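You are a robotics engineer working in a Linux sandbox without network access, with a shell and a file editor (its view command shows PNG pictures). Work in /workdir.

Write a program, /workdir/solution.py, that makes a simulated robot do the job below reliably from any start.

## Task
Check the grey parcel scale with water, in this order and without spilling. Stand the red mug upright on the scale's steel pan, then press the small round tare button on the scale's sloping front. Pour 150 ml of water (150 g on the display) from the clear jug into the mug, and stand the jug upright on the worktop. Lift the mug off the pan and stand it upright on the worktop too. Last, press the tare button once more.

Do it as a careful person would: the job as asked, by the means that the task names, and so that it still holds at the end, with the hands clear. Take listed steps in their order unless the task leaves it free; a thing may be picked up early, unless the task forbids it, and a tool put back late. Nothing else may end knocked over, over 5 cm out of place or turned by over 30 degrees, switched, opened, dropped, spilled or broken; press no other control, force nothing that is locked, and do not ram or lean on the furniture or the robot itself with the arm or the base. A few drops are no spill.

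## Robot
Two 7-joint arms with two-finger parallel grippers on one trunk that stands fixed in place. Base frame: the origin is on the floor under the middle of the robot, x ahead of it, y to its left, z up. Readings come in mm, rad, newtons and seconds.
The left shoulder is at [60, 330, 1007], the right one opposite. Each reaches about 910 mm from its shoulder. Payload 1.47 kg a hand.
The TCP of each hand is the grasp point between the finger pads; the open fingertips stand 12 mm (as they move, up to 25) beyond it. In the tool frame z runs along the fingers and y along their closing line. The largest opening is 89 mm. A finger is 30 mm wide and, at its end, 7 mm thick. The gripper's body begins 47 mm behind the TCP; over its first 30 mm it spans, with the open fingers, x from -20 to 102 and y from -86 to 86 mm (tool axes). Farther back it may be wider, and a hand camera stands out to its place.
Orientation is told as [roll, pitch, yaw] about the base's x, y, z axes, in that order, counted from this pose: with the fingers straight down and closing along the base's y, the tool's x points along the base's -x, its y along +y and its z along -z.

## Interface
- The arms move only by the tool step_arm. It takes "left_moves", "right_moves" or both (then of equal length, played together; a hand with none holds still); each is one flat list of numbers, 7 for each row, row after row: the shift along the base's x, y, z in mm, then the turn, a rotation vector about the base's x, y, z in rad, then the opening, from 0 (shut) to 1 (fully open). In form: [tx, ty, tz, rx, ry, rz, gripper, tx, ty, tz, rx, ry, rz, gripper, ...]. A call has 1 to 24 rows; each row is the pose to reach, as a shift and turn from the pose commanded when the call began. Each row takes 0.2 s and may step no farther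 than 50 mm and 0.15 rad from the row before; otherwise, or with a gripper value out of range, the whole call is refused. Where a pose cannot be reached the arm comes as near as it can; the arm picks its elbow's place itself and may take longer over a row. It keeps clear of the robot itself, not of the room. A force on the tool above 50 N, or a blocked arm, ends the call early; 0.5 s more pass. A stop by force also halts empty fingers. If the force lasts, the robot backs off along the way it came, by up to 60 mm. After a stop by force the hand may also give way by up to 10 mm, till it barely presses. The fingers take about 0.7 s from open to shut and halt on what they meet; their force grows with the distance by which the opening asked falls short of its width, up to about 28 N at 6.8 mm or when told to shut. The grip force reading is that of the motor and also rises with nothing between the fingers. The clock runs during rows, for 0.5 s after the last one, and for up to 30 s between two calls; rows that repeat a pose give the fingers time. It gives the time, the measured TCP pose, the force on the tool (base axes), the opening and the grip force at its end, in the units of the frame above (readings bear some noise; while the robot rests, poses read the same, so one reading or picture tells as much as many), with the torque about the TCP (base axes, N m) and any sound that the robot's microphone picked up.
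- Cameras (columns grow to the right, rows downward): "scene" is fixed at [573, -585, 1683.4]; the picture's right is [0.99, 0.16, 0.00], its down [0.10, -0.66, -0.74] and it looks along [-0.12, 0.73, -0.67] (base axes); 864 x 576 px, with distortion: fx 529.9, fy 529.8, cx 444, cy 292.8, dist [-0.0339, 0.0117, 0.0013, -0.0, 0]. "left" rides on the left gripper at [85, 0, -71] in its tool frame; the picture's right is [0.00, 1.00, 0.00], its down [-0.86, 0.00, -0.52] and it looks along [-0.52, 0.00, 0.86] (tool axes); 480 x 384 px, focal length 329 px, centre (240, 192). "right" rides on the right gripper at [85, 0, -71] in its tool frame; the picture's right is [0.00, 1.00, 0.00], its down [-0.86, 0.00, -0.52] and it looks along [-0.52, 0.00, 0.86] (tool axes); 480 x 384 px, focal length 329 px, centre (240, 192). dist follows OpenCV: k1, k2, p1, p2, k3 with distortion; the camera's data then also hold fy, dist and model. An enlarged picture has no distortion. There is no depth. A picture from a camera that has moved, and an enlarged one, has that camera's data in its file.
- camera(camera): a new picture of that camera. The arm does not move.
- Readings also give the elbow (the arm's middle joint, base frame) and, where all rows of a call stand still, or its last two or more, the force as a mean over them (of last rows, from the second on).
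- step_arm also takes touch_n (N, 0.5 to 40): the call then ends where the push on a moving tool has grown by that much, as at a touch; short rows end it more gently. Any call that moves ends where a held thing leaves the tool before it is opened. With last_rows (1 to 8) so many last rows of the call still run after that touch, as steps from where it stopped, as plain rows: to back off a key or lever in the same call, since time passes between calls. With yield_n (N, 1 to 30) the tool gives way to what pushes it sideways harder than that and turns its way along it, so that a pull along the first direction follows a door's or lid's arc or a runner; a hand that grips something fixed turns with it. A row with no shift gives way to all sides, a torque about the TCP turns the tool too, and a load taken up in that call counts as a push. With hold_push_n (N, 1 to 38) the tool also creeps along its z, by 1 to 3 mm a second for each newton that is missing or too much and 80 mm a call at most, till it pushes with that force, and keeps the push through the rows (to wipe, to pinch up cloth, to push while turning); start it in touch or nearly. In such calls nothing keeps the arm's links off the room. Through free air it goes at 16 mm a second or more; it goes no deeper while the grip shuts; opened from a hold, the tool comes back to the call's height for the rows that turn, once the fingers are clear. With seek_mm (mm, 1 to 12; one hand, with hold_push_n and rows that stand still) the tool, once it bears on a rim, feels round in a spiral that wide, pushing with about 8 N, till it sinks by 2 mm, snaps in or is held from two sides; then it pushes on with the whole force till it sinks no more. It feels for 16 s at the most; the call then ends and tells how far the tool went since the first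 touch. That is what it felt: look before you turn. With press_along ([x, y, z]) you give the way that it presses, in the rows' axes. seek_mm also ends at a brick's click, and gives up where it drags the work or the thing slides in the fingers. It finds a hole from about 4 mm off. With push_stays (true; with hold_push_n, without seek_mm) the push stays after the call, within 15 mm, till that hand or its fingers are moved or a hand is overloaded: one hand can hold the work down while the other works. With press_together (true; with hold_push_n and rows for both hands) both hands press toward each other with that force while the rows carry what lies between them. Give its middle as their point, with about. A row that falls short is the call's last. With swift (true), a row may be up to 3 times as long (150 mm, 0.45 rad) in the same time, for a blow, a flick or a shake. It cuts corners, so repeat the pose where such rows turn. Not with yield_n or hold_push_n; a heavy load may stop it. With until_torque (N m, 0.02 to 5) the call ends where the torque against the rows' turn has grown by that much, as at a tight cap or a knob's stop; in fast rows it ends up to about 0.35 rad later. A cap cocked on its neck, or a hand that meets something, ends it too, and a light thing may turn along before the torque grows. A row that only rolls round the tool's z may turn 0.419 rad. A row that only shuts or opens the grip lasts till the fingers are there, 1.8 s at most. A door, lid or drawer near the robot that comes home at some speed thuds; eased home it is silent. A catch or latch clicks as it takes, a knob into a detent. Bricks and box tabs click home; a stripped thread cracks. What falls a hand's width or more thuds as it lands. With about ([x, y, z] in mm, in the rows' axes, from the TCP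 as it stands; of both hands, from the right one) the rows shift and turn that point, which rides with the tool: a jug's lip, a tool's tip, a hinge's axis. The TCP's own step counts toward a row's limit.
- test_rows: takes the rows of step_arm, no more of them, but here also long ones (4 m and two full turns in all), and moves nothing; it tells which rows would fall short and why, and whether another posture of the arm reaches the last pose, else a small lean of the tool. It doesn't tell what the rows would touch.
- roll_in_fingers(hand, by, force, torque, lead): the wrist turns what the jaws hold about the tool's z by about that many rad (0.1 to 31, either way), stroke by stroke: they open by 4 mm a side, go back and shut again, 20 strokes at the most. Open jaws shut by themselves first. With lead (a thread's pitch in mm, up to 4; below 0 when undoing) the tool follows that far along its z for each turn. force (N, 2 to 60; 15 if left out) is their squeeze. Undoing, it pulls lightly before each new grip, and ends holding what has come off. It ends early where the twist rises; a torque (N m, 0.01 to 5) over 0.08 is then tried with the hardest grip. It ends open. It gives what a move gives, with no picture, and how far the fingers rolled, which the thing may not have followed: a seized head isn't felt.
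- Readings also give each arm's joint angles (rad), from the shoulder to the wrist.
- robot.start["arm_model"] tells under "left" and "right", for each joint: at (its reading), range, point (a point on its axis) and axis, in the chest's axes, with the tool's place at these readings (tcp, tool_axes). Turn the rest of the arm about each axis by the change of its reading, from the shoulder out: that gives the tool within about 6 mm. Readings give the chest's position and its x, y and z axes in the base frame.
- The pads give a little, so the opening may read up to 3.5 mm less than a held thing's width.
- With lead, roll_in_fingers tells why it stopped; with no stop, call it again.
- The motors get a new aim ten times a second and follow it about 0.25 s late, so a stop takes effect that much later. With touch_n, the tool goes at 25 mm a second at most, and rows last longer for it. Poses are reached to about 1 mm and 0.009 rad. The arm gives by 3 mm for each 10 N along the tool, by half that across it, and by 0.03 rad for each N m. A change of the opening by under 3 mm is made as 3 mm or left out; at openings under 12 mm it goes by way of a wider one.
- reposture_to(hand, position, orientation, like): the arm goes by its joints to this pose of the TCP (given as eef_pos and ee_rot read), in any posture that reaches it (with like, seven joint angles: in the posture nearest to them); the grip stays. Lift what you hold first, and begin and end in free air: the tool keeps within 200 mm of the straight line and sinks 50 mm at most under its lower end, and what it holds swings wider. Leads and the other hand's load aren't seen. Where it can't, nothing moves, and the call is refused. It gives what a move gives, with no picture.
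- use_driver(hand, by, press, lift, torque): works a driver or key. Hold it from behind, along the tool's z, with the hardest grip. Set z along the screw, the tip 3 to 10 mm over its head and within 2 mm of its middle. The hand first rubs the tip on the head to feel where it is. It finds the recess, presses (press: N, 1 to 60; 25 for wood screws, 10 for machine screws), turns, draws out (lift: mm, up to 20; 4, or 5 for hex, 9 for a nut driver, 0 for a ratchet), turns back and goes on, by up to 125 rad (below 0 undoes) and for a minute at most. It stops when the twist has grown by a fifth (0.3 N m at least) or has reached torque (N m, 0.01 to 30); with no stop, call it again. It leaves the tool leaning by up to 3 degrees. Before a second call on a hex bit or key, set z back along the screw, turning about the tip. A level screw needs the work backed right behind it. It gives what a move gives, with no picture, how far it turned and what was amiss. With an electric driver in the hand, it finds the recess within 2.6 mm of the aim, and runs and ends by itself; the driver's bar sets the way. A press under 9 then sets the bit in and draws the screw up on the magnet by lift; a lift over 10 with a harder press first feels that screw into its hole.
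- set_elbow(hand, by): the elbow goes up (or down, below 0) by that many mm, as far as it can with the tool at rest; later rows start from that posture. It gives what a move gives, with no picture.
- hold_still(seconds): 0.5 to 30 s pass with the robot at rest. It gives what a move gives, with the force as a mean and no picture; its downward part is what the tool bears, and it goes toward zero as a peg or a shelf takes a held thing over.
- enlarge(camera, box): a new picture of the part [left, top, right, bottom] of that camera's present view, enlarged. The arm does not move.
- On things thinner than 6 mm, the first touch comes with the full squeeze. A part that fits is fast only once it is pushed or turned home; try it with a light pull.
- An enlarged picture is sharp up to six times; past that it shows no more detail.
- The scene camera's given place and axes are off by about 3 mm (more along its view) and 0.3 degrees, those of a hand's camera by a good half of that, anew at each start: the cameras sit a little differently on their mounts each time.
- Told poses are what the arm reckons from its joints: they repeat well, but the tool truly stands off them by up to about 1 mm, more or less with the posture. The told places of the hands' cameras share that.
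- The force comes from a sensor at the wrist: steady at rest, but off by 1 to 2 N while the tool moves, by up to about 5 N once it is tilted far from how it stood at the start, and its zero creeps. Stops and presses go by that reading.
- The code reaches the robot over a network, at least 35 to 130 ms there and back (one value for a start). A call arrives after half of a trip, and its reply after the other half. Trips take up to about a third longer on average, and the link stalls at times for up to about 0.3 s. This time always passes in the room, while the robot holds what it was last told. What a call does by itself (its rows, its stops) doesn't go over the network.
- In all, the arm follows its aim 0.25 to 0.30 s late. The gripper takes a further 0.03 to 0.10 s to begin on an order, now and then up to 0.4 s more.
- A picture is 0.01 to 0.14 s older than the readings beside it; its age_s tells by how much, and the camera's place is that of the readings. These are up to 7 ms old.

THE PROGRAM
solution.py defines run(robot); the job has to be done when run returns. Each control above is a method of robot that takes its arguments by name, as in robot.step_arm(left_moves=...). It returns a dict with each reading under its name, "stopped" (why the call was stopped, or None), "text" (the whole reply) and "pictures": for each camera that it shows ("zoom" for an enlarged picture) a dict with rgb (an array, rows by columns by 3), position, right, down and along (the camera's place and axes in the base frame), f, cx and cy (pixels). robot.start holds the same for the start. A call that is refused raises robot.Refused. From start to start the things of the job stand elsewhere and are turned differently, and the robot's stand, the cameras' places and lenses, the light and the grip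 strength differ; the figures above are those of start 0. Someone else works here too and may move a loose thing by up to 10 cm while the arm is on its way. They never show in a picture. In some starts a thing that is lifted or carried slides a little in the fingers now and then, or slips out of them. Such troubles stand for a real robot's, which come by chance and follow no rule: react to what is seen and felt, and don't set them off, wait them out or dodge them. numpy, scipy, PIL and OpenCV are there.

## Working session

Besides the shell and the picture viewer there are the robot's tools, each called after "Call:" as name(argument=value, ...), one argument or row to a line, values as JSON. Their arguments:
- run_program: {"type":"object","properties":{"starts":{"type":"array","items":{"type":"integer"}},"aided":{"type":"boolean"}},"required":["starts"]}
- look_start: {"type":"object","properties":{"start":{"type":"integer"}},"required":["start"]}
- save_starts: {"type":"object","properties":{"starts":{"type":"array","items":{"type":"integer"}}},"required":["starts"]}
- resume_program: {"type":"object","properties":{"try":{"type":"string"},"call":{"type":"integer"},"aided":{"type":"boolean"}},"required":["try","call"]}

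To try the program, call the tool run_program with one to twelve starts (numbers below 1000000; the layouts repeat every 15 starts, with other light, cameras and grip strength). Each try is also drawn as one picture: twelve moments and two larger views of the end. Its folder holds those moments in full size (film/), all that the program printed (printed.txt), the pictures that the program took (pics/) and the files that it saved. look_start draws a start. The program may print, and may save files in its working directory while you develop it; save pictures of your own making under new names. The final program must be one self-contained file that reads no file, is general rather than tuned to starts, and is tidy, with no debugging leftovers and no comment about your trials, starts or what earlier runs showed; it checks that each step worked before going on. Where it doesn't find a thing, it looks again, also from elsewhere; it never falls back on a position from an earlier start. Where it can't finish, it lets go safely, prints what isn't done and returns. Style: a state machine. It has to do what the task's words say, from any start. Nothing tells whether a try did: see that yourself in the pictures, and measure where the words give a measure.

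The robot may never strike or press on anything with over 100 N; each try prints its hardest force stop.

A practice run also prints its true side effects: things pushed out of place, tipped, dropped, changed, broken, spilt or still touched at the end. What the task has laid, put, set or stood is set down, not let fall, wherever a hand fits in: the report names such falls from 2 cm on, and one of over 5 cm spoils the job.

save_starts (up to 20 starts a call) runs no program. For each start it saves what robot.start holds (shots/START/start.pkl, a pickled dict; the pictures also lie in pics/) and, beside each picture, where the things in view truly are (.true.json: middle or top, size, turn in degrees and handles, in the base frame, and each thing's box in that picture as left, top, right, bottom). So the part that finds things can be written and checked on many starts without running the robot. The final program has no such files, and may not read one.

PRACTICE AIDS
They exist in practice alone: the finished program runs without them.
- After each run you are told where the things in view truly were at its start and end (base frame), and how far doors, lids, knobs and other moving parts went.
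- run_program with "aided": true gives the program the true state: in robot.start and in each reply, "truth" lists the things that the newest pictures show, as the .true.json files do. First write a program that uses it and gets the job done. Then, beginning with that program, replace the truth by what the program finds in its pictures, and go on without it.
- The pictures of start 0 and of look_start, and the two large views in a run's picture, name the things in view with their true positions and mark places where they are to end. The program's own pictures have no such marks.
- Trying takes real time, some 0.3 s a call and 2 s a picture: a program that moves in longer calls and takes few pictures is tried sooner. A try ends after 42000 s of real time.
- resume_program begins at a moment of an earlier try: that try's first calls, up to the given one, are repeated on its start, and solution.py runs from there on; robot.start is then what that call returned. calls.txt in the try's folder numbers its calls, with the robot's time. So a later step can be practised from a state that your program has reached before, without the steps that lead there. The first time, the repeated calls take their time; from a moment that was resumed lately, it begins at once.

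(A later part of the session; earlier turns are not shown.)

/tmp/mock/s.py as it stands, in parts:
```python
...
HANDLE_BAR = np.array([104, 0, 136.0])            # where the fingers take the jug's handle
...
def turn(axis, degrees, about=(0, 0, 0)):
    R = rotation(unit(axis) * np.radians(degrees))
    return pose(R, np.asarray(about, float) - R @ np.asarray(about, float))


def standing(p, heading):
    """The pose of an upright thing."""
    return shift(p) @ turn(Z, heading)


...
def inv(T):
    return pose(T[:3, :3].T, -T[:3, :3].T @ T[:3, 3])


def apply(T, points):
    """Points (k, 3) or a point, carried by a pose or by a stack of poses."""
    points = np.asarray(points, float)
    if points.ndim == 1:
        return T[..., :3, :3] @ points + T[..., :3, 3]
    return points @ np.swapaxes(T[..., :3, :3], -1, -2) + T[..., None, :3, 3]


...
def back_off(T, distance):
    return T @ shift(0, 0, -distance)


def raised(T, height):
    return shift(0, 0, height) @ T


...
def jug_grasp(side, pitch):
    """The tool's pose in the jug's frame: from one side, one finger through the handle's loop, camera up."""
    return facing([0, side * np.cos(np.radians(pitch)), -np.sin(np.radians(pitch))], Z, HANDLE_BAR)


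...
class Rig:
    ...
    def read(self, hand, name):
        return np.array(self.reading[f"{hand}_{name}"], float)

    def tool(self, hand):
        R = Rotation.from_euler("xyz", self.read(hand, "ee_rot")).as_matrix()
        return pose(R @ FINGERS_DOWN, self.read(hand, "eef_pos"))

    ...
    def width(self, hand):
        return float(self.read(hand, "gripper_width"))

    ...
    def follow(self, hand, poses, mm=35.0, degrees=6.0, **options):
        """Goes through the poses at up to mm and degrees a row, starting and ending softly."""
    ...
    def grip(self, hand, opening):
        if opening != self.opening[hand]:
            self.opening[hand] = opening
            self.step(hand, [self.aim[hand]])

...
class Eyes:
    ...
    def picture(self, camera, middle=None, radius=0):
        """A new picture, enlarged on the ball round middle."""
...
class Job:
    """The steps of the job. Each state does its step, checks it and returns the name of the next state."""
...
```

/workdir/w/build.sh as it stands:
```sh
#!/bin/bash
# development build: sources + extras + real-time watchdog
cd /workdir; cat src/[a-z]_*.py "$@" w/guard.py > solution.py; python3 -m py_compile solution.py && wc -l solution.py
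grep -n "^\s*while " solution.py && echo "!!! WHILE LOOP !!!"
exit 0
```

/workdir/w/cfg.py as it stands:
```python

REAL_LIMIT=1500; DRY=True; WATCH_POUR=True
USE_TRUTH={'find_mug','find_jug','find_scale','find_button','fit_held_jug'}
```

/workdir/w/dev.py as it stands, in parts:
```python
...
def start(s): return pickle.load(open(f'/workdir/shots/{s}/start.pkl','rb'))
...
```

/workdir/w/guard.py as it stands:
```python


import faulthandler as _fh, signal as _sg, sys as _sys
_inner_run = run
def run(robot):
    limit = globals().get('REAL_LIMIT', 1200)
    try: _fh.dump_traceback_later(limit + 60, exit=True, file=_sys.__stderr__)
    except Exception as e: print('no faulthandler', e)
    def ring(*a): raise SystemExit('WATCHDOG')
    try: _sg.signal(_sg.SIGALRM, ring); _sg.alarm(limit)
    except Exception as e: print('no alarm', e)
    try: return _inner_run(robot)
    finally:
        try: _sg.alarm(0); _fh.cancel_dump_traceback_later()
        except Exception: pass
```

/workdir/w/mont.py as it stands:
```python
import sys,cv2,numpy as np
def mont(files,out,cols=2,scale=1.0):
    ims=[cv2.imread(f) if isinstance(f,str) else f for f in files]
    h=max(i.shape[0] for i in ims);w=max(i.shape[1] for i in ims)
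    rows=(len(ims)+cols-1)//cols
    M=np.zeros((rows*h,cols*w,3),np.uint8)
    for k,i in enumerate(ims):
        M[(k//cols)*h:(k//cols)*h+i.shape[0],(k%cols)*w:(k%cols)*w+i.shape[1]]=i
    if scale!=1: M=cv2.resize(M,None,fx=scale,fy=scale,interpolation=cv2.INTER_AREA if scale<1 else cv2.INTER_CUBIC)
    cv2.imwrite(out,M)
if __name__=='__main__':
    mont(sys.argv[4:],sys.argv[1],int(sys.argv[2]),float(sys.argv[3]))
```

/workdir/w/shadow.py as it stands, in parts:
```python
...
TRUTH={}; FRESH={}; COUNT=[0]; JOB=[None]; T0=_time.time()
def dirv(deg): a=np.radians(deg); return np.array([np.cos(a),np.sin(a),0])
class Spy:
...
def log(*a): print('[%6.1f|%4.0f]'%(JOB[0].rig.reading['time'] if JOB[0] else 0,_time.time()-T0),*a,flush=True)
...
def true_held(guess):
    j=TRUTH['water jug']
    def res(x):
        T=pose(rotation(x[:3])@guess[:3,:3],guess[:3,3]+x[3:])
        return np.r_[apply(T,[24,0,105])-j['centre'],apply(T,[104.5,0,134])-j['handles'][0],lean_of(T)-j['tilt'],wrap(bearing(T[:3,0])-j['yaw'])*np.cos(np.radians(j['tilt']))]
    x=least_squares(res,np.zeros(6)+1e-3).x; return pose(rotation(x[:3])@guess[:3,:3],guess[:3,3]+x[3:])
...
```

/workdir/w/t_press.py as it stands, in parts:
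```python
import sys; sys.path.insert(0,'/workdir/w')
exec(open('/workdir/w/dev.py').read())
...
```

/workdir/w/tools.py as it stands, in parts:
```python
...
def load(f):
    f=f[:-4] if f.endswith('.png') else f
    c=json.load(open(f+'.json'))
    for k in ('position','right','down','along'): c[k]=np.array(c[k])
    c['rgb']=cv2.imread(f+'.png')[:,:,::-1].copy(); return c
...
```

```bash
cd /workdir; for s in 0 3 6 8 13 14; do echo "--- $s"; grep -v "find_mug\|find_scale\|find_button\|look_from" runs/016_start$s/printed.txt | sed 's/stopped in row/row/; s/the force on the tool changed.*/touch/' | awk '/== take_jug/{p=1} p' | head -32 | cut -c1-150; done 2>&1 | head -150
```

```text
--- 0
[  73.8| 119] == take_jug
[  78.7| 128]   v17 find_jug ['left'] [390.2 155.8 910. ] -195 0.0s
[  81.5| 136]   reposture left off by 0.02
[  87.2| 142]    begin left cost 1.3 open 48 pitch 30 heading -99 q [ 1.  -1.2 -1.   2.4  0.1  1.5 -1.4] cpu 2
[  88.4| 145]   v18 find_jug ['scene'] [390.2 155.8 910. ] -195 0.0s
[  91.2| 150]   v19 find_jug ['scene'] [390.2 155.8 910. ] -195 0.0s
[  94.3| 156]   v20 find_jug ['scene'] [390.2 155.8 910. ] -195 0.0s
[ 102.1| 171]    pick_up weight 11.3 width 17.6 cpu 0
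[ 102.1| 171] == aim
[ 115.0| 201]   v22 fit_held_jug ['scene'] [ 558.3  186.8 1103.8] -97 tilt 49.1 in hand [-0.5 -3.1  3.8] bar [ 1.3  1.  -0.4] 0.0s
[ 115.0| 202]   v23 display scene 0 tilt 49.05  Fz -10.9
[ 117.9| 217]   v24 fit_held_jug ['scene'] [ 558.1  169.7 1094.7] -101 tilt 60.9 in hand [-2.8 -3.1  3.6] bar [0.7 1.  0.3] 0.0s
[ 117.9| 217] == dry pour; water 262
[ 119.1| 219] == stand_jug
[ 140.6| 269]   stop: row 4 (left hand): touch
[ 143.9| 276]   stop: row 3 (left hand): touch
[ 147.1| 280]    lower 31.9 over deepest, F [-0.6 -0.2 -9.1] cpu 0
[ 147.1| 285]   stop: row 8 (left hand): touch
[ 150.5| 291]   stop: row 6 (left hand): touch
[ 153.4| 298]   stop: row 6 (left hand): touch
[ 156.3| 303]   stop: row 4 (left hand): touch
[ 159.0| 306]    release F [  1.   -0.6 -10.5] unladen 0.5 dz 4.3
[ 163.9| 316]   v25 find_jug ['scene'] [365.6 197.5 910. ] -206 0.0s
[ 163.9| 316] == take_mug
[ 179.1| 349]    begin left cost 1.4 open 89 pitch 72 heading 152 q [ 0.6 -0.1 -0.7  1.6 -0.1  1.3  0.1] cpu 9
[ 190.8| 368]    pick_up weight 2.9 width 78.1 cpu 0
[ 190.8| 368] == stand_mug
[ 200.5| 392]   stop: row 14 (left hand): touch
[ 205.8| 395]    lower 18.1 over deepest, F [ 0.5 -0.8  0. ] cpu 0
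[ 205.8| 395]    release F [ 0.5 -0.8  0. ] unladen -0.2 dz -106.6
[ 209.3| 401] == tare
[ 214.3| 408]    begin left cost 2.1 open 0 pitch 67 heading 0 q [ 0.7  0.  -0.2  1.7 -0.4  1.5  1.3] cpu 1
--- 3
[  68.1| 107] == take_jug
[  73.0| 116]   v17 find_jug ['left'] [493.9  39.6 910. ] 54 0.0s
[  75.2| 123]   reposture left off by 0.05
[  77.6| 126]   reposture left off by 0.05
[  82.6| 131]    begin left cost 4.0 open 48 pitch 15 heading 161 q [ 1.3 -1.1 -1.2  2.6 -2.4  0.2  1.4] cpu 1
[  83.8| 133]   v18 find_jug ['scene'] [493.9  39.6 910. ] 54 0.0s
[  87.3| 139]   v19 find_jug ['scene'] [493.9  39.6 910. ] 54 0.0s
[  90.4| 145]   v20 find_jug ['scene'] [493.9  39.6 910. ] 54 0.0s
[ 101.7| 167]    pick_up weight 12.2 width 17.3 cpu 0
[ 101.7| 167] == aim
[ 114.2| 194]   v22 fit_held_jug ['scene'] [ 509.3  353.4 1104.1] -196 tilt 50.7 in hand [ 2.5 -5.1  2.2] bar [ 0.7 -6.5 -1. ] 0.0s
[ 114.2| 195]   v23 display scene 0 tilt 50.69  Fz -12.0
[ 116.8| 201]   v24 fit_held_jug ['scene'] [ 497.9  350.  1093.6] -199 tilt 60.0 in hand [ 3.4 -4.1  2. ] bar [ 0.5 -6.8 -1.7] 0.0s
[ 116.8| 201] == dry pour; water 354
[ 118.0| 204] == stand_jug
[ 136.4| 252]   stop: row 17 (left hand): touch
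[ 142.5| 256]    lower 37.2 over deepest, F [ 0.8  1.2 -8.3] cpu 0
[ 142.5| 262]   stop: row 11 (left hand): touch
[ 146.5| 269]   stop: row 7 (left hand): touch
[ 149.5| 275]   stop: row 6 (left hand): touch
[ 152.3| 281]   stop: row 5 (left hand): touch
[ 155.0| 283]    release F [ 0.3 -0.5 -9.8] unladen 0.1 dz 3.4
[ 158.7| 290]   v25 find_jug ['scene'] [513.6  58.8 910. ] 53 0.0s
[ 158.7| 290] == take_mug
[ 183.1| 341]    begin left cost 4.1 open 89 pitch 72 heading -162 q [ 0.4  0.4 -0.4  0.9  0.   1.5  0.5] cpu 17
[ 194.6| 359]    pick_up weight 3.2 width 78.8 cpu 0
[ 194.6| 359] == stand_mug
[ 204.4| 382]   stop: row 13 (left hand): touch
[ 209.5| 385]    lower 22.3 over deepest, F [ 0.1  0.2 -0.8] cpu 0
[ 209.5| 385]    release F [ 0.1  0.2 -0.8] unladen 0.5 dz -102.4
[ 213.8| 391] == tare
[ 226.0| 408]    begin right cost 4.8 open 0 pitch 51 heading 0 q [ 0.2  0.6  0.3  1.1  0.4  1.1 -0.6] cpu 1
--- 6
[  72.9| 123] == take_jug
[  75.8| 129]   v17 find_jug ['left'] [378.1 113.9 910. ] 5 0.0s
[  78.0| 135]   reposture left off by 0.02
[  82.4| 139]    begin left cost 2.7 open 48 pitch 30 heading 147 q [ 1.2 -0.7 -1.1  2.2  0.4  1.  -1.5] cpu 1
[  83.5| 142]   v18 find_jug ['scene'] [378.1 113.9 910. ] 5 0.0s
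[  86.1| 147]   v19 find_jug ['scene'] [378.1 113.9 910. ] 5 0.0s
[  89.1| 152]   v20 find_jug ['scene'] [378.1 113.9 910. ] 5 0.0s
[  97.2| 169]    pick_up weight 12.5 width 19.2 cpu 0
[  97.2| 169] == aim
[ 114.5| 207]   v22 fit_held_jug ['scene'] [ 517.1  404.4 1105.7] -217 tilt 49.7 in hand [-1.8 -4.  -3.8] bar [ 1.8 -0.4  0.1] 0.0s
[ 114.5| 213]   reposture right off by 0.02
[ 120.5| 221]   v23 display right 0 tilt 50.05  Fz -12.0
[ 123.6| 274]   v24 fit_held_jug ['scene', 'right'] [ 505.   412.4 1093.3] -212 tilt 59.8 in hand [-0.6 -3.5 -3.6] bar [ 2.  -1.  -0.6] 0.0s
[ 123.6| 274] == dry pour; water 384
[ 124.8| 276] == stand_jug
[ 147.8| 335]   stop: row 17 (left hand): touch
[ 153.8| 339]    lower 36.8 over deepest, F [  0.   -0.3 -11.5] cpu 0
[ 153.8| 345]   stop: row 11 (left hand): touch
[ 157.6| 351]   stop: row 6 (left hand): touch
[ 160.4| 356]   stop: row 5 (left hand): touch
[ 163.1| 362]   stop: row 5 (left hand): touch
[ 165.7| 364]    release F [-0.6 -0.4 -9.9] unladen -0.0 dz 3.0
[ 169.3| 373]   v25 find_jug ['scene'] [433.9 171.9 926. ] 33 0.0s
[ 169.3| 373] == take_mug
[ 173.5| 431]   stop: row 6 (left hand): the force on the tool passed its limit at 50 N (the readings
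taking the mug: the left arm stopped: row 6 (left hand): the force on the tool passed its limit at 50 N (the readings are from after the stop); the co
[ 185.1| 431] == take_mug
[ 199.1| 542]    begin left cost 1.3 open 89 pitch 60 heading -153 q [ 0.8 -0.  -0.7  1.7 -0.   1.   0. ] cpu 10
[ 210.2| 562]    pick_up weight 3.2 width 77.5 cpu 0
[ 210.2| 562] == stand_mug
[ 217.7| 581]   stop: row 14 (left hand): touch
[ 222.8| 585]    lower 18.1 over deepest, F [-0.2 -0.4 -0.3] cpu 0
--- 8
[  96.5| 158] == take_jug
[ 105.7| 173]   v21 find_jug ['right'] [408.  -30.3 910. ] -248 0.0s
[ 111.0| 184]   reposture left off by 0.01
[ 112.7| 186]   reposture left off by 0.01
[ 116.8| 190]    begin left cost 2.1 open 48 pitch 45 heading 129 q [ 0.1 -0.7  0.9  2.2 -0.2  1.2  1.4] cpu 1
[ 118.0| 193]   v22 find_jug ['scene'] [408.  -30.3 910. ] -248 0.0s
[ 120.7| 198]   v23 find_jug ['scene'] [408.  -30.3 910. ] -248 0.0s
[ 120.7| 203]   stop: row 9 (left hand): touch
taking the jug: the left arm stopped: row 9 (left hand): touch
[ 126.3| 207] == take_jug
[ 134.6| 221]   v25 find_jug ['right'] [410.  -31.3 910. ] -248 0.0s
[ 139.9| 232]   reposture left off by 0.05
[ 141.7| 234]   reposture left off by 0.07
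[ 146.0| 238]    begin left cost 2.0 open 48 pitch 30 heading 129 q [ 0.9 -0.4  0.5  2.3 -0.9  1.5  2. ] cpu 1
[ 147.2| 241]   v26 find_jug ['scene'] [410.  -31.3 910. ] -248 0.0s
[ 149.9| 246]   v27 find_jug ['scene'] [410.  -31.3 910. ] -248 0.0s
[ 153.0| 252]   v28 find_jug ['scene'] [410.  -31.3 910. ] -248 0.0s
[ 160.8| 267]    pick_up weight 12.1 width 17.8 cpu 0
[ 160.8| 267] == aim
[ 170.6| 290]   v30 fit_held_jug ['scene'] [ 515.4  421.1 1104.3] -234 tilt 49.2 in hand [-0.3 -3.2 -3.6] bar [ 1.3 -0.5 -0.4] 0.0s
[ 170.6| 291]   v31 display scene 0 tilt 49.15  Fz -11.9
[ 173.4| 297]   v32 fit_held_jug ['scene'] [ 507.   435.8 1093.8] -230 tilt 60.6 in hand [ 1.2 -3.  -3.2] bar [ 1.4 -0.8 -1.1] 0.0s
[ 173.4| 297] == dry pour; water 343
[ 174.7| 300] == stand_jug
[ 193.1| 341]   stop: row 3 (left hand): touch
[ 196.4| 346]    lower 33.6 over deepest, F [-0.3  2.  -9.3] cpu 0
[ 196.4| 351]   stop: row 10 (left hand): touch
[ 200.2| 357]   stop: row 7 (left hand): touch
[ 203.3| 363]   stop: row 5 (left hand): touch
[ 206.0| 368]   stop: row 5 (left hand): touch
[ 208.7| 371]    release F [ -0.1   0.8 -10.1] unladen 0.1 dz 5.5
[ 212.4| 379]   v33 find_jug ['scene'] [321.1  -9.7 932. ] -231 0.0s
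--- 13
[  69.5| 113] == take_jug
[  69.5| 117]   reposture left off by 0.01
[  75.7| 123]   v17 find_jug ['left'] [454.6  16.6 910. ] -249 0.0s
[  77.9| 130]   reposture left off by 0.00
[  81.2| 132]    begin left cost 1.1 open 48 pitch 15 heading 158 q [ 0.  -1.   1.1  2.6 -0.5  0.9  1.7] cpu 1
[  82.4| 135]   v18 find_jug ['scene'] [454.6  16.6 910. ] -249 0.0s
[  85.1| 140]   v19 find_jug ['scene'] [454.6  16.6 910. ] -249 0.0s
[  88.2| 146]   v20 find_jug ['scene'] [454.6  16.6 910. ] -249 0.0s
[  96.5| 164]    pick_up weight 12.1 width 19.2 cpu 0
[  96.5| 164] == aim
[ 104.1| 182]   v22 fit_held_jug ['scene'] [ 454.8  333.6 1105.7] -202 tilt 50.8 in hand [ 0.9 -5.1 -0.5] bar [ 0.3 -1.   0.7] 0.0s
[ 104.1| 183]   v23 display scene 0 tilt 50.76  Fz -12.3
[ 106.5| 188]   v24 fit_held_jug ['scene'] [ 445.3  341.6 1094.5] -203 tilt 60.0 in hand [-0.2 -4.3 -1. ] bar [ 1.  -1.6  0.5] 0.0s
[ 106.5| 188] == dry pour; water 343
[ 107.8| 191] == stand_jug
[ 119.5| 223]   stop: row 10 (left hand): touch
[ 124.1| 228]    lower 52.2 over deepest, F [  0.6   0.5 -11.6] cpu 0
```

View /workdir/runs/016_start8/film.png

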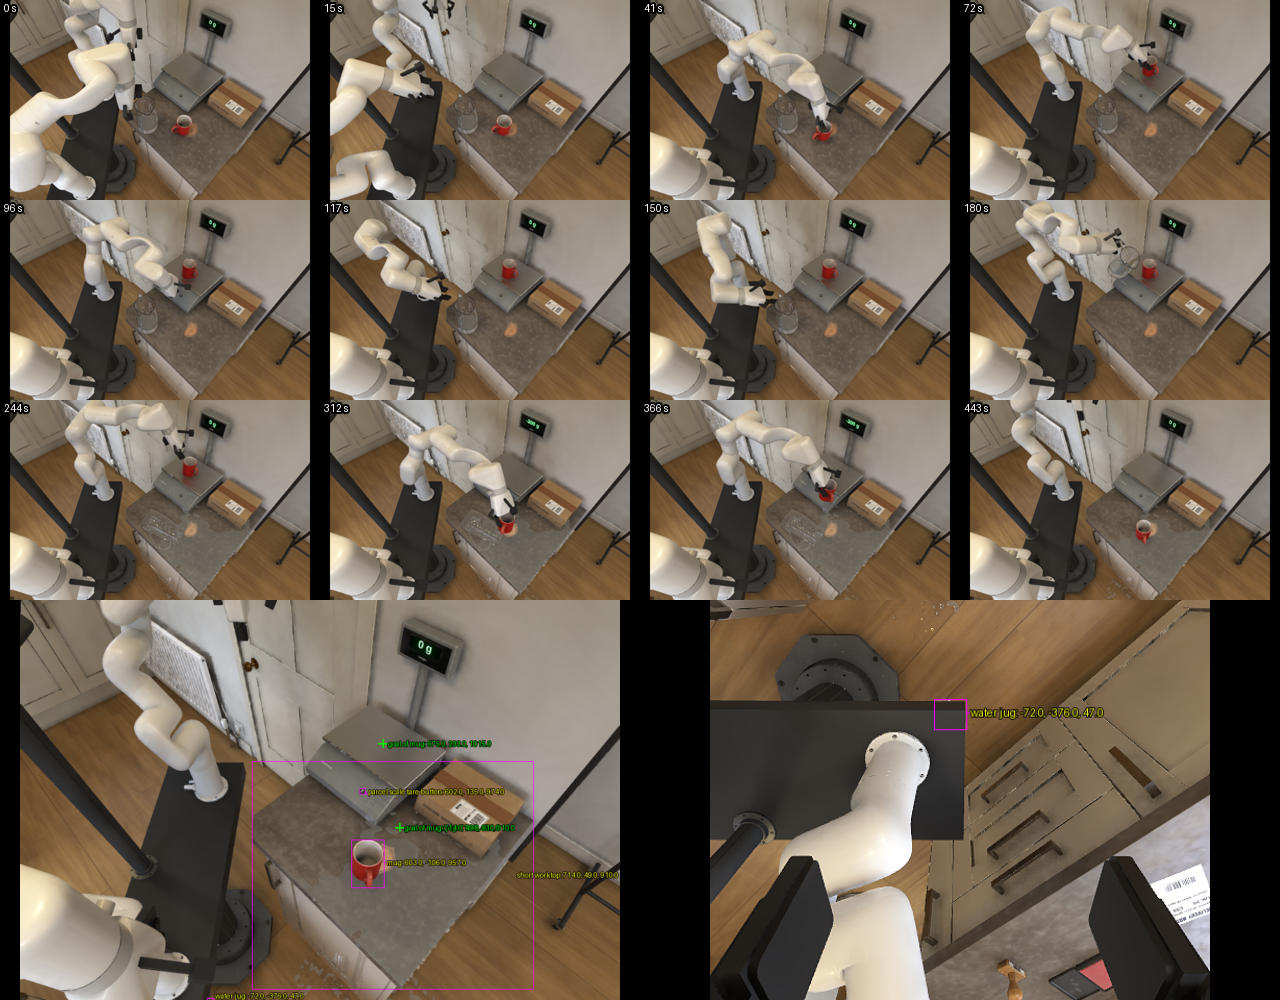

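```bash
cd /workdir; cat > w/vs.py <<'EOF'
# show saved finder views: vs.py out cols scale files...
import sys,pickle,cv2,numpy as np
sys.path.insert(0,'/workdir/w'); from mont import mont
ims=[]
for f in sys.argv[4:]:
    d=pickle.load(open(f,'rb'))
    for v in d['views']:
        im=cv2.imdecode(v['rgb'],1)[:,:,::-1].copy(); im=cv2.resize(im,(int(im.shape[1]*384/im.shape[0]),384),interpolation=cv2.INTER_AREA)
        cv2.putText(im,f.split('/')[-2][4:]+' '+f.split('/')[-1][:-4]+' '+v['camera'],(3,14),0,.45,(0,255,255)); ims.append(im)
mont(ims,sys.argv[1],int(sys.argv[2]),float(sys.argv[3]))
EOF
python3 w/vs.py /tmp/a.png 3 0.8 runs/016_start6/v025*.pkl runs/016_start8/v033*.pkl runs/016_start0/v025*.pkl runs/016_start3/v025*.pkl runs/016_start13/v025*.pkl runs/016_start14/v025*.pkl; python3 - <<'EOF'
import pickle,glob
for s,v in ((6,25),(8,33),(0,25),(3,25),(13,25),(14,25)):
    d=pickle.load(open(glob.glob(f'/workdir/runs/016_start{s}/v{v:03d}*')[0],'rb')); print(s,d['fresh'].get('water jug'))
EOF
sed -n 60,90p runs/016_start6/calls.txt | cut -c1-200; grep -n "" runs/016_start8/printed.txt | sed -n 60,100p | cut -c1-170
```

```text
6 {'name': 'water jug', 'centre': [454.0, 185.0, 1031.0], 'size': [175.0, 119.0, 210.0], 'yaw': 33.0, 'tilt': 15, 'foot_top_z': [904.0, 1157.0], 'handles': [[514.0, 223.0, 1079.0]]}
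8 {'name': 'water jug', 'centre': [306.0, 9.0, 1037.0], 'size': [175.0, 119.0, 210.0], 'yaw': 129.0, 'tilt': 26, 'foot_top_z': [901.0, 1173.0], 'handles': [[266.0, 55.0, 1097.0]]}
0 {'name': 'water jug', 'centre': [344.0, 208.0, 1015.0], 'size': [175.0, 119.0, 210.0], 'yaw': 154.0, 'tilt': 0, 'foot_top_z': [910.0, 1120.0], 'handles': [[272.0, 243.0, 1044.0]]}
3 {'name': 'water jug', 'centre': [528.0, 78.0, 1015.0], 'size': [175.0, 119.0, 210.0], 'yaw': 53.0, 'tilt': 0, 'foot_top_z': [910.0, 1120.0], 'handles': [[576.0, 142.0, 1044.0]]}
13 {'name': 'water jug', 'centre': [428.0, 80.0, 1015.0], 'size': [175.0, 119.0, 210.0], 'yaw': 108.0, 'tilt': 0, 'foot_top_z': [910.0, 1120.0], 'handles': [[403.0, 156.0, 1044.0]]}
14 {'name': 'water jug', 'centre': [465.0, 52.0, 1015.0], 'size': [175.0, 119.0, 210.0], 'yaw': 139.0, 'tilt': 0, 'foot_top_z': [910.0, 1120.0], 'handles': [[404.0, 105.0, 1044.0]]}
60 112.2 s step_arm
61 112.2 s enlarge
62 114.5 s step_arm
63 114.5 s enlarge
64 117.0 s reposture_to
65 120.5 s step_arm
66 120.6 s enlarge
67 123.6 s step_arm
68 123.6 s enlarge
69 123.7 s enlarge
70 124.8 s step_arm
71 129.7 s step_arm
72 134.7 s step_arm
73 139.7 s step_arm
74 144.7 s step_arm
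75 146.7 s step_arm
76 147.8 s hold_still
77 152.0 s step_arm
78 152.8 s step_arm
79 153.8 s hold_still
80 156.5 s step_arm
81 157.6 s hold_still
82 159.4 s step_arm
83 160.4 s hold_still
84 162.1 s step_arm
85 163.1 s hold_still
86 164.7 s step_arm
87 165.7 s hold_still
88 166.9 s step_arm
89 169.3 s step_arm
90 169.4 s enlarge
60:[ 160.8| 267]    pick_up weight 12.1 width 17.8 cpu 0
61:[ 160.8| 267] == aim
62:[ 167.4| 282]   v29 find_mug ['scene'] [ 647.3  265.  1014.7] -52 0.0s
63:[ 170.6| 290]   v30 fit_held_jug ['scene'] [ 515.4  421.1 1104.3] -234 tilt 49.2 in hand [-0.3 -3.2 -3.6] bar [ 1.3 -0.5 -0.4] 0.0s
64:[ 170.6| 291]   v31 display scene 0 tilt 49.15  Fz -11.9
65:[ 173.4| 297]   v32 fit_held_jug ['scene'] [ 507.   435.8 1093.8] -230 tilt 60.6 in hand [ 1.2 -3.  -3.2] bar [ 1.4 -0.8 -1.1] 0.0s
66:[ 173.4| 297] == dry pour; water 343
67:[ 174.7| 300] == stand_jug
68:[ 193.1| 341]   stop: stopped in row 3 (left hand): the force on the tool changed by as much as was asked; the c
69:[ 196.4| 346]    lower 33.6 over deepest, F [-0.3  2.  -9.3] cpu 0
70:[ 196.4| 351]   stop: stopped in row 10 (left hand): the force on the tool changed by as much as was asked; the 
71:[ 200.2| 357]   stop: stopped in row 7 (left hand): the force on the tool changed by as much as was asked; the c
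72:[ 203.3| 363]   stop: stopped in row 5 (left hand): the force on the tool changed by as much as was asked; the c
73:[ 206.0| 368]   stop: stopped in row 5 (left hand): the force on the tool changed by as much as was asked; the c
74:[ 208.7| 371]    release F [ -0.1   0.8 -10.1] unladen 0.1 dz 5.5
75:[ 212.4| 379]   v33 find_jug ['scene'] [321.1  -9.7 932. ] -231 0.0s
76:[ 212.4| 379] == take_mug
77:[ 212.4| 380]   v34 find_mug ['scene'] [ 647.3  265.  1014.7] -52 0.0s
78:[ 212.4| 412]   reposture left off by 0.03
79:[ 224.6| 415]   reposture left off by 0.01
80:[ 231.5| 529]    begin left cost 1.2 open 89 pitch 60 heading 46 q [ 0.1 -0.2  0.   1.8 -0.   1.   0. ] cpu 11
81:[ 232.6| 578]   v35 find_mug ['left'] [ 651.8  283.4 1014.7] -54 0.0s
82:taking the mug: the mug has been moved
83:[ 232.6| 578] == take_mug
84:[ 232.6| 589]   v36 find_mug ['left'] [ 651.8  283.4 1014.7] -54 0.0s
85:[ 244.0| 748]    begin left cost 0.9 open 89 pitch 60 heading 49 q [ 0.1 -0.2  0.   1.8  0.   1.   0. ] cpu 10
86:[ 245.2| 778]   v37 find_mug ['left'] [ 651.8  283.4 1014.7] -54 0.0s
87:[ 248.1| 816]   v38 find_mug ['left'] [ 651.8  283.4 1014.7] -54 0.0s
88:[ 251.0| 855]   v39 find_mug ['left'] [ 651.8  283.4 1014.7] -54 0.0s
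89:[ 255.7| 900]    pick_up weight 2.6 width 78.0 cpu 0
90:[ 255.7| 900] == stand_mug
91:[ 259.2| 967]   stop: stopped in row 14 (left hand): the arm was blocked; the commanded pose is now the measured
92:standing the mug in its place: the left arm stopped: stopped in row 14 (left hand): the arm was blocked; the commanded pose is now the measured one
93:[ 273.0|1014]   stop: stopped in row 14 (left hand): the force on the tool changed by as much as was asked; the 
94:[ 278.4|1019]    lower 17.6 over deepest, F [-0.1  0.5 -0.4] cpu 0
95:[ 278.4|1019]    release F [-0.1  0.5 -0.4] unladen -0.0 dz -2.4
96:[ 281.9|1026] == take_mug
97:[ 281.9|1033]   v40 find_mug ['left'] [ 645.4  284.8 1014.7] -56 0.0s
98:[ 293.3|1061]    begin left cost 0.9 open 89 pitch 60 heading 52 q [ 0.1 -0.2  0.   1.8  0.   1.   0. ] cpu 10
99:[ 294.5|1068]   v41 find_mug ['left'] [ 645.4  284.8 1014.7] -56 0.0s
100:[ 297.4|1074]   v42 find_mug ['left'] [ 645.4  284.8 1014.7] -56 0.0s
```

View /tmp/a.png

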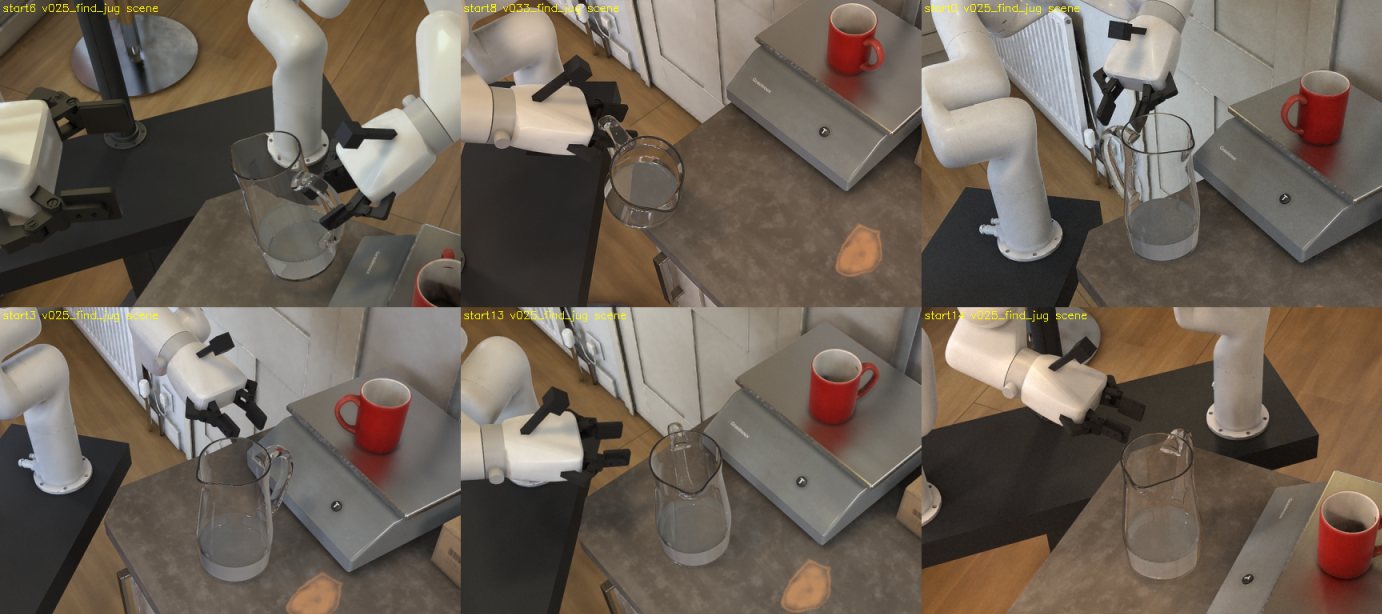

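```bash
cd /workdir; ls runs/016_start8/film; python3 - <<'EOF'
import sys,cv2,glob,pickle
sys.path.insert(0,'/workdir/w'); from mont import mont
fs=sorted(glob.glob('runs/016_start8/film/*'))
ims=[cv2.imread(f) for f in fs[8:11]]
ims=[cv2.resize(i[60:460,200:700],None,fx=1,fy=1) for i in ims]
for f in ('runs/016_start6/v020_find_jug.pkl','runs/016_start8/v023_find_jug.pkl','runs/016_start8/v028_find_jug.pkl'):
    v=pickle.load(open(f,'rb'))['views'][0]; im=cv2.imdecode(v['rgb'],1)[:,:,::-1]; ims.append(im[40:440,182:682].copy())
mont(ims,'/tmp/a.png',3,1)
EOF
```

```text
00_0s.png
01_15s.png
02_41s.png
03_72s.png
04_96s.png
05_117s.png
06_150s.png
07_180s.png
08_244s.png
09_312s.png
10_366s.png
11_443s.png
```

View /tmp/a.png

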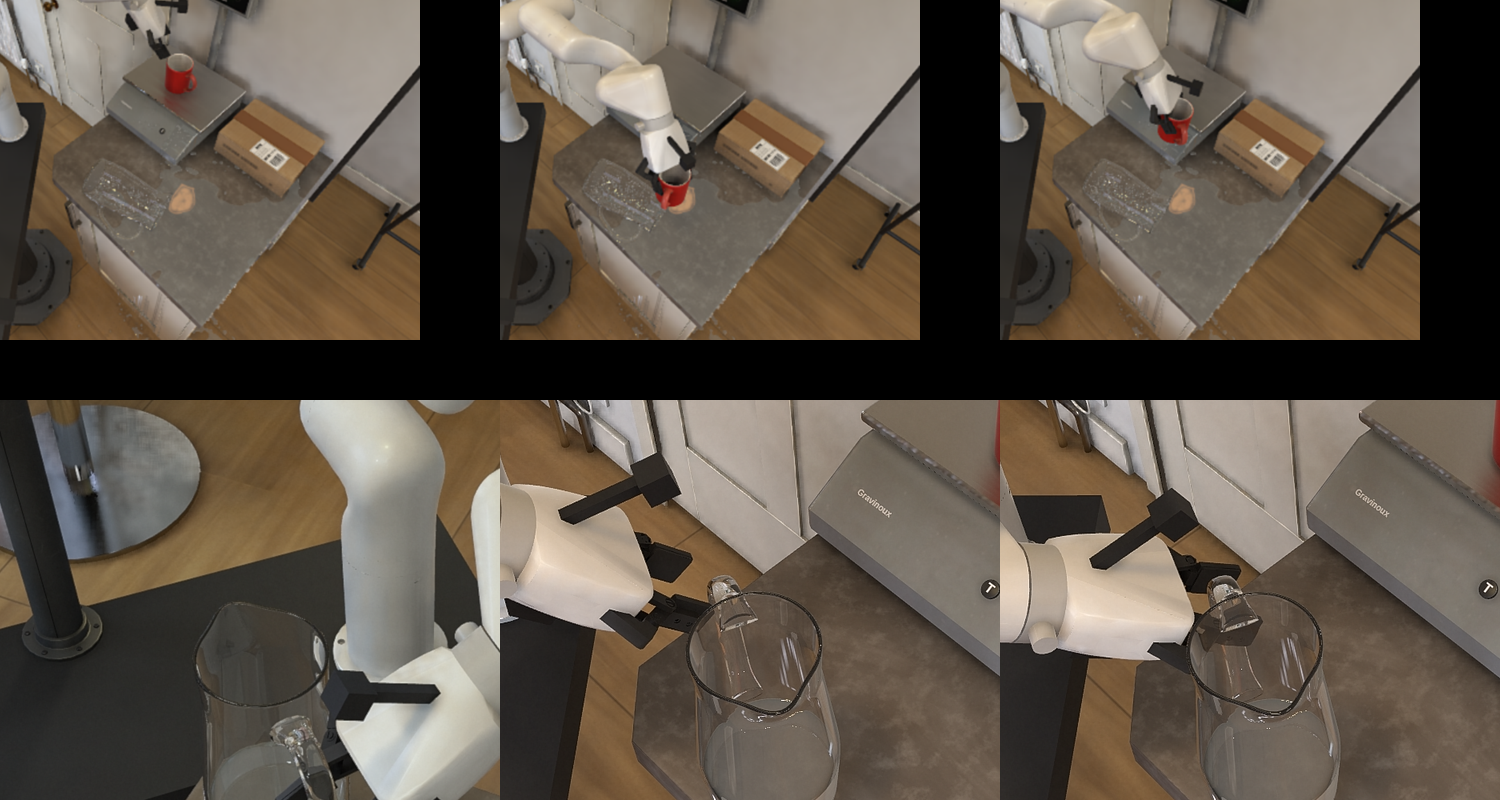

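```bash
cd /workdir; cat > w/e6.py <<'EOF'


def run(robot):
    sp=Spy(robot); job=Job(sp); JOB[0]=job; rig=job.rig; h='left'; rig.opening[h]=0
    take=raised(rig.tool(h),-55)
    side=None
    v=job.eyes.picture('scene',take[:3,3],250)
    j=TRUTH['water jug']; G=standing(np.array(j['centre'])-24*dirv(j['yaw'])-[0,0,105],j['yaw'])
    side=np.sign(take[:3,2]@G[:3,1]); pitch=np.degrees(np.arcsin(-take[2,2])); pitch=15*round(pitch/15)
    held=inv(jug_grasp(side,pitch)); J0=take@held; log('side',side,'pitch',pitch,'J0',J0[:3,3])
    def show(tag,pic=True,save=False):
        F=J0[:3,:3].T@rig.read(h,'contact_force'); M=J0[:3,:3].T@rig.read(h,'wrist_torque'); s=''
        if pic:
            v=job.eyes.picture('scene',take[:3,3],160)
            if save: cv2.imwrite(f'x_{tag}.png',v.rgb[:,:,::-1])
            J=true_held(rig.tool(h)@held); D=inv(J0)@J; H=inv(rig.tool(h)@held)@J
            s=f'foot {D[:3,3]} rot {np.degrees(cv2.Rodrigues(D[:3,:3])[0].ravel())} bar {apply(H,HANDLE_BAR)-HANDLE_BAR}'
        print(tag,'dz %.1f'%(rig.tool(h)[2,3]-take[2,3]),'F',F,'M',M*10,'w',rig.width(h),s,flush=True)
    def at(dz,pre=0): return raised(J0@turn(Y,pre,HANDLE_BAR)@inv(held),dz)
    show('start')
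    for dz in (30,24,18,12,8,5,3,1,-1,-3):
        rig.follow(h,[at(dz)],mm=5); show(f'a{dz}')
        if rig.read(h,'contact_force')[2]>3: break
    rig.follow(h,[at(0),at(10,9),at(30,9)],mm=4,degrees=2); show('up')
    for dz,pre in ((20,9),(12,9),(8,9),(6,8),(4,6),(2,3),(0,0),(-2,0)):
        rig.follow(h,[at(dz,pre)],mm=5,degrees=2); show(f'b{dz}')
        if rig.read(h,'contact_force')[2]>3: break
    for o in (28,36,42,48):
        rig.grip(h,o); show(f'o{o}',save=o in (36,48))
    for b in (10,20,30,45,70):
        st=rig.follow(h,[back_off(take,b)],mm=8); show(f'back{b}')
EOF
w/build.sh w/cfg.py w/shadow.py w/e6.py
```

```text
1579 solution.py
```

Call:
resume_program(
  try="016_start6",
  call=75,
  aided=true,
)

```text
start 6: the program crashed; ended at 147 s after 0 calls; force stops 0; side effects: jug is still touched; picture: runs/017_start6/film.png
truly, at the start (base frame, mm): mug middle [579.0, 23.0, 957.0], turned 152.0 degrees; parcel scale pan top [718.0, 322.0, 1015.0], turned -45.0 degrees; parcel scale tare button middle [645.0, 164.0, 974.0], slid to -0.0 (shut 0.0, open 2.0); water jug middle [402.0, 116.0, 1015.0], turned 5.0 degrees; short worktop top [714.0, 120.0, 910.0], turned 45.0 degrees
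truly, at the end (base frame, mm): mug middle [673.0, 303.0, 1062.0], turned 150.0 degrees; parcel scale pan top [718.0, 322.0, 1015.0], turned -45.0 degrees; parcel scale tare button middle [645.0, 164.0, 974.0], slid to -0.0 (shut 0.0, open 2.0); water jug middle [410.0, 129.0, 1058.0], turned -5.0 degrees; short worktop top [714.0, 120.0, 910.0], turned 45.0 degrees; parcel scale middle [704.0, 307.0, 1120.0], turned -45.0 degrees
truly, parts that move: parcel scale tare button slides from 0 (shut) to 2 (open) mm: -0 at the start, -0 to 1.2 on the way, -0 at the end
Traceback (most recent call last):
  File "solution.py", line 1576, in run
    try: return _inner_run(robot)
                ~~~~~~~~~~^^^^^^^
  File "solution.py", line 1540, in run
    v=job.eyes.picture('scene',take[:3,3],250)
  File "solution.py", line 908, in picture
    view = self.outlook(camera)
  File "solution.py", line 901, in outlook
    view = self.wrap_picture(camera, self.rig.robot.start["pictures"][camera])
                                     ~~~~~~~~~~~~~~~~~~~~~~~~~~~~~~~~^^^^^^^^
KeyError: 'scene'
```

```bash
cd /workdir; cat > w/resume_head.py <<'EOF'


def resumed(robot,s):
    st=pickle.load(open(f'/workdir/shots/{s}/start.pkl','rb'))
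    robot.start['pictures']=st['pictures']; robot.start.setdefault('arm_model',st['arm_model'])
    return Spy(robot)
EOF
sed -i 's/sp=Spy(robot)/sp=resumed(robot,6)/' w/e6.py; w/build.sh w/cfg.py w/shadow.py w/resume_head.py w/e6.py
```

```text
1585 solution.py
```

Call:
resume_program(
  try="016_start6",
  call=75,
  aided=true,
)

```text
start 6: the program ran to its end; ended at 182 s after 54 calls; force stops 0; side effects: none; picture: runs/018_start6/film.png
truly, at the start (base frame, mm): mug middle [579.0, 23.0, 957.0], turned 152.0 degrees; parcel scale pan top [718.0, 322.0, 1015.0], turned -45.0 degrees; parcel scale tare button middle [645.0, 164.0, 974.0], slid to -0.0 (shut 0.0, open 2.0); water jug middle [402.0, 116.0, 1015.0], turned 5.0 degrees; short worktop top [714.0, 120.0, 910.0], turned 45.0 degrees
truly, at the end (base frame, mm): mug middle [673.0, 303.0, 1062.0], turned 150.0 degrees; parcel scale pan top [718.0, 322.0, 1015.0], turned -45.0 degrees; parcel scale tare button middle [645.0, 164.0, 974.0], slid to -0.0 (shut 0.0, open 2.0); water jug middle [393.0, 129.0, 1015.0], turned 4.0 degrees; short worktop top [714.0, 120.0, 910.0], turned 45.0 degrees; parcel scale middle [704.0, 307.0, 1120.0], turned -45.0 degrees
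truly, parts that move: parcel scale tare button slides from 0 (shut) to 2 (open) mm: -0 at the start, -0 to -0 on the way, -0 at the end
8 -3.9 -8.9] bar [ 1.8 -0.6  0.9]
a3 dz 8.1 F [ 3.5 -0.2  1.7] M [-0.3  3.5 -0.1] w 16.7 foot [12.7 19.4  3.6] rot [ 1.7 -3.4 -8.7] bar [ 1.4 -1.4  1.2]
a1 dz 7.1 F [ 3.8 -0.1  3.6] M [ 0.1  5.4 -0.2] w 16.7 foot [11.9 16.7  2.8] rot [ 0.3 -3.1 -9. ] bar [ 1.1 -1.3  1.1]
up dz 30.4 F [  0.1  -0.6 -12.6] M [ -1.4 -11.4   0.1] w 18.9 foot [12.6 15.7 26.9] rot [ -0.7  -3.4 -11. ] bar [ 1.8 -2.   2.8]
b20 dz 20.7 F [ -0.   -0.5 -12.4] M [ -1.2 -11.5   0.3] w 18.9 foot [13.2 14.1 16.5] rot [ -1.5  -3.7 -11.1] bar [ 1.4 -2.1  2.7]
b12 dz 12.1 F [ -0.1  -0.6 -12.3] M [ -1.  -11.7   0.3] w 18.9 foot [11.5 12.1  8.7] rot [ -2.6  -3.  -11.4] bar [ 1.9 -1.7  2.5]
b8 dz 8.6 F [ -0.   -0.5 -12.5] M [ -1.4 -11.5   0.2] w 19.2 foot [13.2 14.1  4.5] rot [ -1.5  -3.7 -11.1] bar [ 1.7 -1.6  2.9]
b6 dz 7.2 F [ 0.4 -0.4 -9.9] M [-0.4 -9.   0.3] w 18.9 foot [13.  21.4  3.8] rot [  1.9  -3.4 -10.8] bar [ 1.5 -2.5  2.2]
b4 dz 5.2 F [-0.3 -0.5 -8.3] M [ 0.1 -6.   0.4] w 17.1 foot [10.2 13.4  3.1] rot [ -2.1  -2.6 -10.9] bar [ 1.4 -1.3  2.9]
b2 dz 5.0 F [ 1.9  0.  -1.5] M [ 0.3  0.8 -0.4] w 16.4 foot [11.2 18.5  3.1] rot [  1.   -2.9 -10.1] bar [ 1.1 -2.2  3.1]
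b0 dz 4.4 F [ 2.6 -0.7  3. ] M [-0.1  6.7 -0.2] w 16.7 foot [10.1 19.6  3.2] rot [ 1.8 -2.4 -9.1] bar [ 1.  -2.2  2.7]
b-2 dz 3.9 F [ 4.1 -0.4  4.8] M [-0.5  7.7 -0.2] w 17.1 foot [10.7 13.4  1.8] rot [-1.5 -2.4 -9.4] bar [ 1.8 -1.4  2.5]
o28 dz -0.8 F [1.9 1.5 1.9] M [ 0.7  1.  -1.3] w 27.3 foot [-1.8 14.2 -0.1] rot [-0.2 -0.1 -5. ] bar [-2.9  4.3  0.9]
o36 dz -1.5 F [2.1 1.4 0.8] M [ 0.6  0.6 -1.7] w 35.3 foot [-3.8 14.  -0.1] rot [-0.2 -0.1 -4.1] bar [-4.8  5.7  1.6]
o42 dz -1.6 F [2.5 1.1 0.1] M [ 0.3  0.2 -1.6] w 41.9 foot [-6.6 13.8  0. ] rot [-0.3  0.  -3. ] bar [-6.9  8.2  1.6]
o48 dz -1.8 F [ 2.4  0.6 -0. ] M [ 0.4 -0.1 -1.1] w 47.7 foot [-7.7 14.5 -0.1] rot [-0.2 -0.1 -2.1] bar [-8.5 10.2  1.9]
back10 dz 5.6 F [-0.  -0.4 -0.1] M [ 0.5 -0.5  0.3] w 48.0 foot [-7.7 14.2 -0.1] rot [-0.2 -0.1 -1.2] bar [-8.1  3.  -5.5]
back20 dz 10.5 F [-0.  -0.5  0.3] M [ 1.  -0.5  0.2] w 48.0 foot [-7.7 14.2 -0.1] rot [-0.2 -0.1 -1.2] bar [ -8.1  -5.3 -10.4]
back30 dz 15.7 F [-0.2 -0.6  0.1] M [ 0.7 -0.7  0.5] w 48.0 foot [-7.7 14.2 -0.1] rot [-0.2 -0.1 -1.2] bar [ -8.7 -14.1 -15.5]
back45 dz 23.4 F [ 0.1 -0.4  0.1] M [ 0.7 -0.5  0.1] w 48.0 foot [-7.7 14.2 -0.1] rot [-0.2 -0.1 -1.2] bar [ -7.7 -26.8 -23.2]
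back70 dz 35.5 F [-0.1 -0.7  0.1] M [ 0.9 -0.6  0.2] w 48.0 foot [-7.7 14.2 -0.1] rot [-0.2 -0.1 -1.2] bar [ -8.1 -49.1 -35.2]
```

```bash
cd /workdir; head -12 runs/018_start6/printed.txt; python3 w/mont.py /tmp/a.png 2 0.8 runs/018_start6/x_o36.png runs/018_start6/x_o48.png
```

```text
[ 146.7|   4] side -1.0 pitch 30 J0 [377.9 114.  910. ]
start dz 55.0 F [ -0.4  -0.3 -12.4] M [ -1.4 -10.7   0.7] w 18.9 foot [28.  16.2 40.5] rot [ 0.5 -9.8 -9.7] bar [ 2.  -0.7  1. ]
a30 dz 30.8 F [ -0.3  -0.3 -12.1] M [ -1.  -10.7   0.6] w 18.9 foot [29.  16.6 16.3] rot [ 0.2 -9.9 -9.8] bar [ 2.  -0.7  1.3]
a24 dz 24.8 F [ -0.1  -0.4 -12.4] M [ -1.2 -10.6   0.4] w 18.9 foot [29.2 19.3 10.5] rot [ 1.8 -9.9 -9.8] bar [ 2.4 -1.5  1.2]
a18 dz 19.1 F [ 0.7 -0.3 -8.3] M [-0.8 -7.4  0.3] w 18.3 foot [23.2 20.7  7.9] rot [ 2.2 -7.6 -9.7] bar [ 1.9 -1.4  0.9]
a12 dz 13.8 F [ 1.7 -0.3 -5.6] M [-0.3 -4.9 -0.2] w 17.1 foot [18.5 18.2  5.1] rot [ 1.4 -6.1 -9.1] bar [ 1.3 -1.3  1.3]
a8 dz 10.5 F [ 2.1 -0.4 -3. ] M [-0.1 -1.5 -0.1] w 16.4 foot [14.3 18.7  4.4] rot [ 1.4 -4.6 -8.8] bar [ 1.3 -0.9  1.6]
a5 dz 9.3 F [ 2.9 -0.2 -0.4] M [-0.1  1.5 -0.5] w 16.4 foot [13.6 17.6  3.5] rot [ 0.8 -3.9 -8.9] bar [ 1.8 -0.6  0.9]
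a3 dz 8.1 F [ 3.5 -0.2  1.7] M [-0.3  3.5 -0.1] w 16.7 foot [12.7 19.4  3.6] rot [ 1.7 -3.4 -8.7] bar [ 1.4 -1.4  1.2]
a1 dz 7.1 F [ 3.8 -0.1  3.6] M [ 0.1  5.4 -0.2] w 16.7 foot [11.9 16.7  2.8] rot [ 0.3 -3.1 -9. ] bar [ 1.1 -1.3  1.1]
up dz 30.4 F [  0.1  -0.6 -12.6] M [ -1.4 -11.4   0.1] w 18.9 foot [12.6 15.7 26.9] rot [ -0.7  -3.4 -11. ] bar [ 1.8 -2.   2.8]
b20 dz 20.7 F [ -0.   -0.5 -12.4] M [ -1.2 -11.5   0.3] w 18.9 foot [13.2 14.1 16.5] rot [ -1.5  -3.7 -11.1] bar [ 1.4 -2.1  2.7]
```

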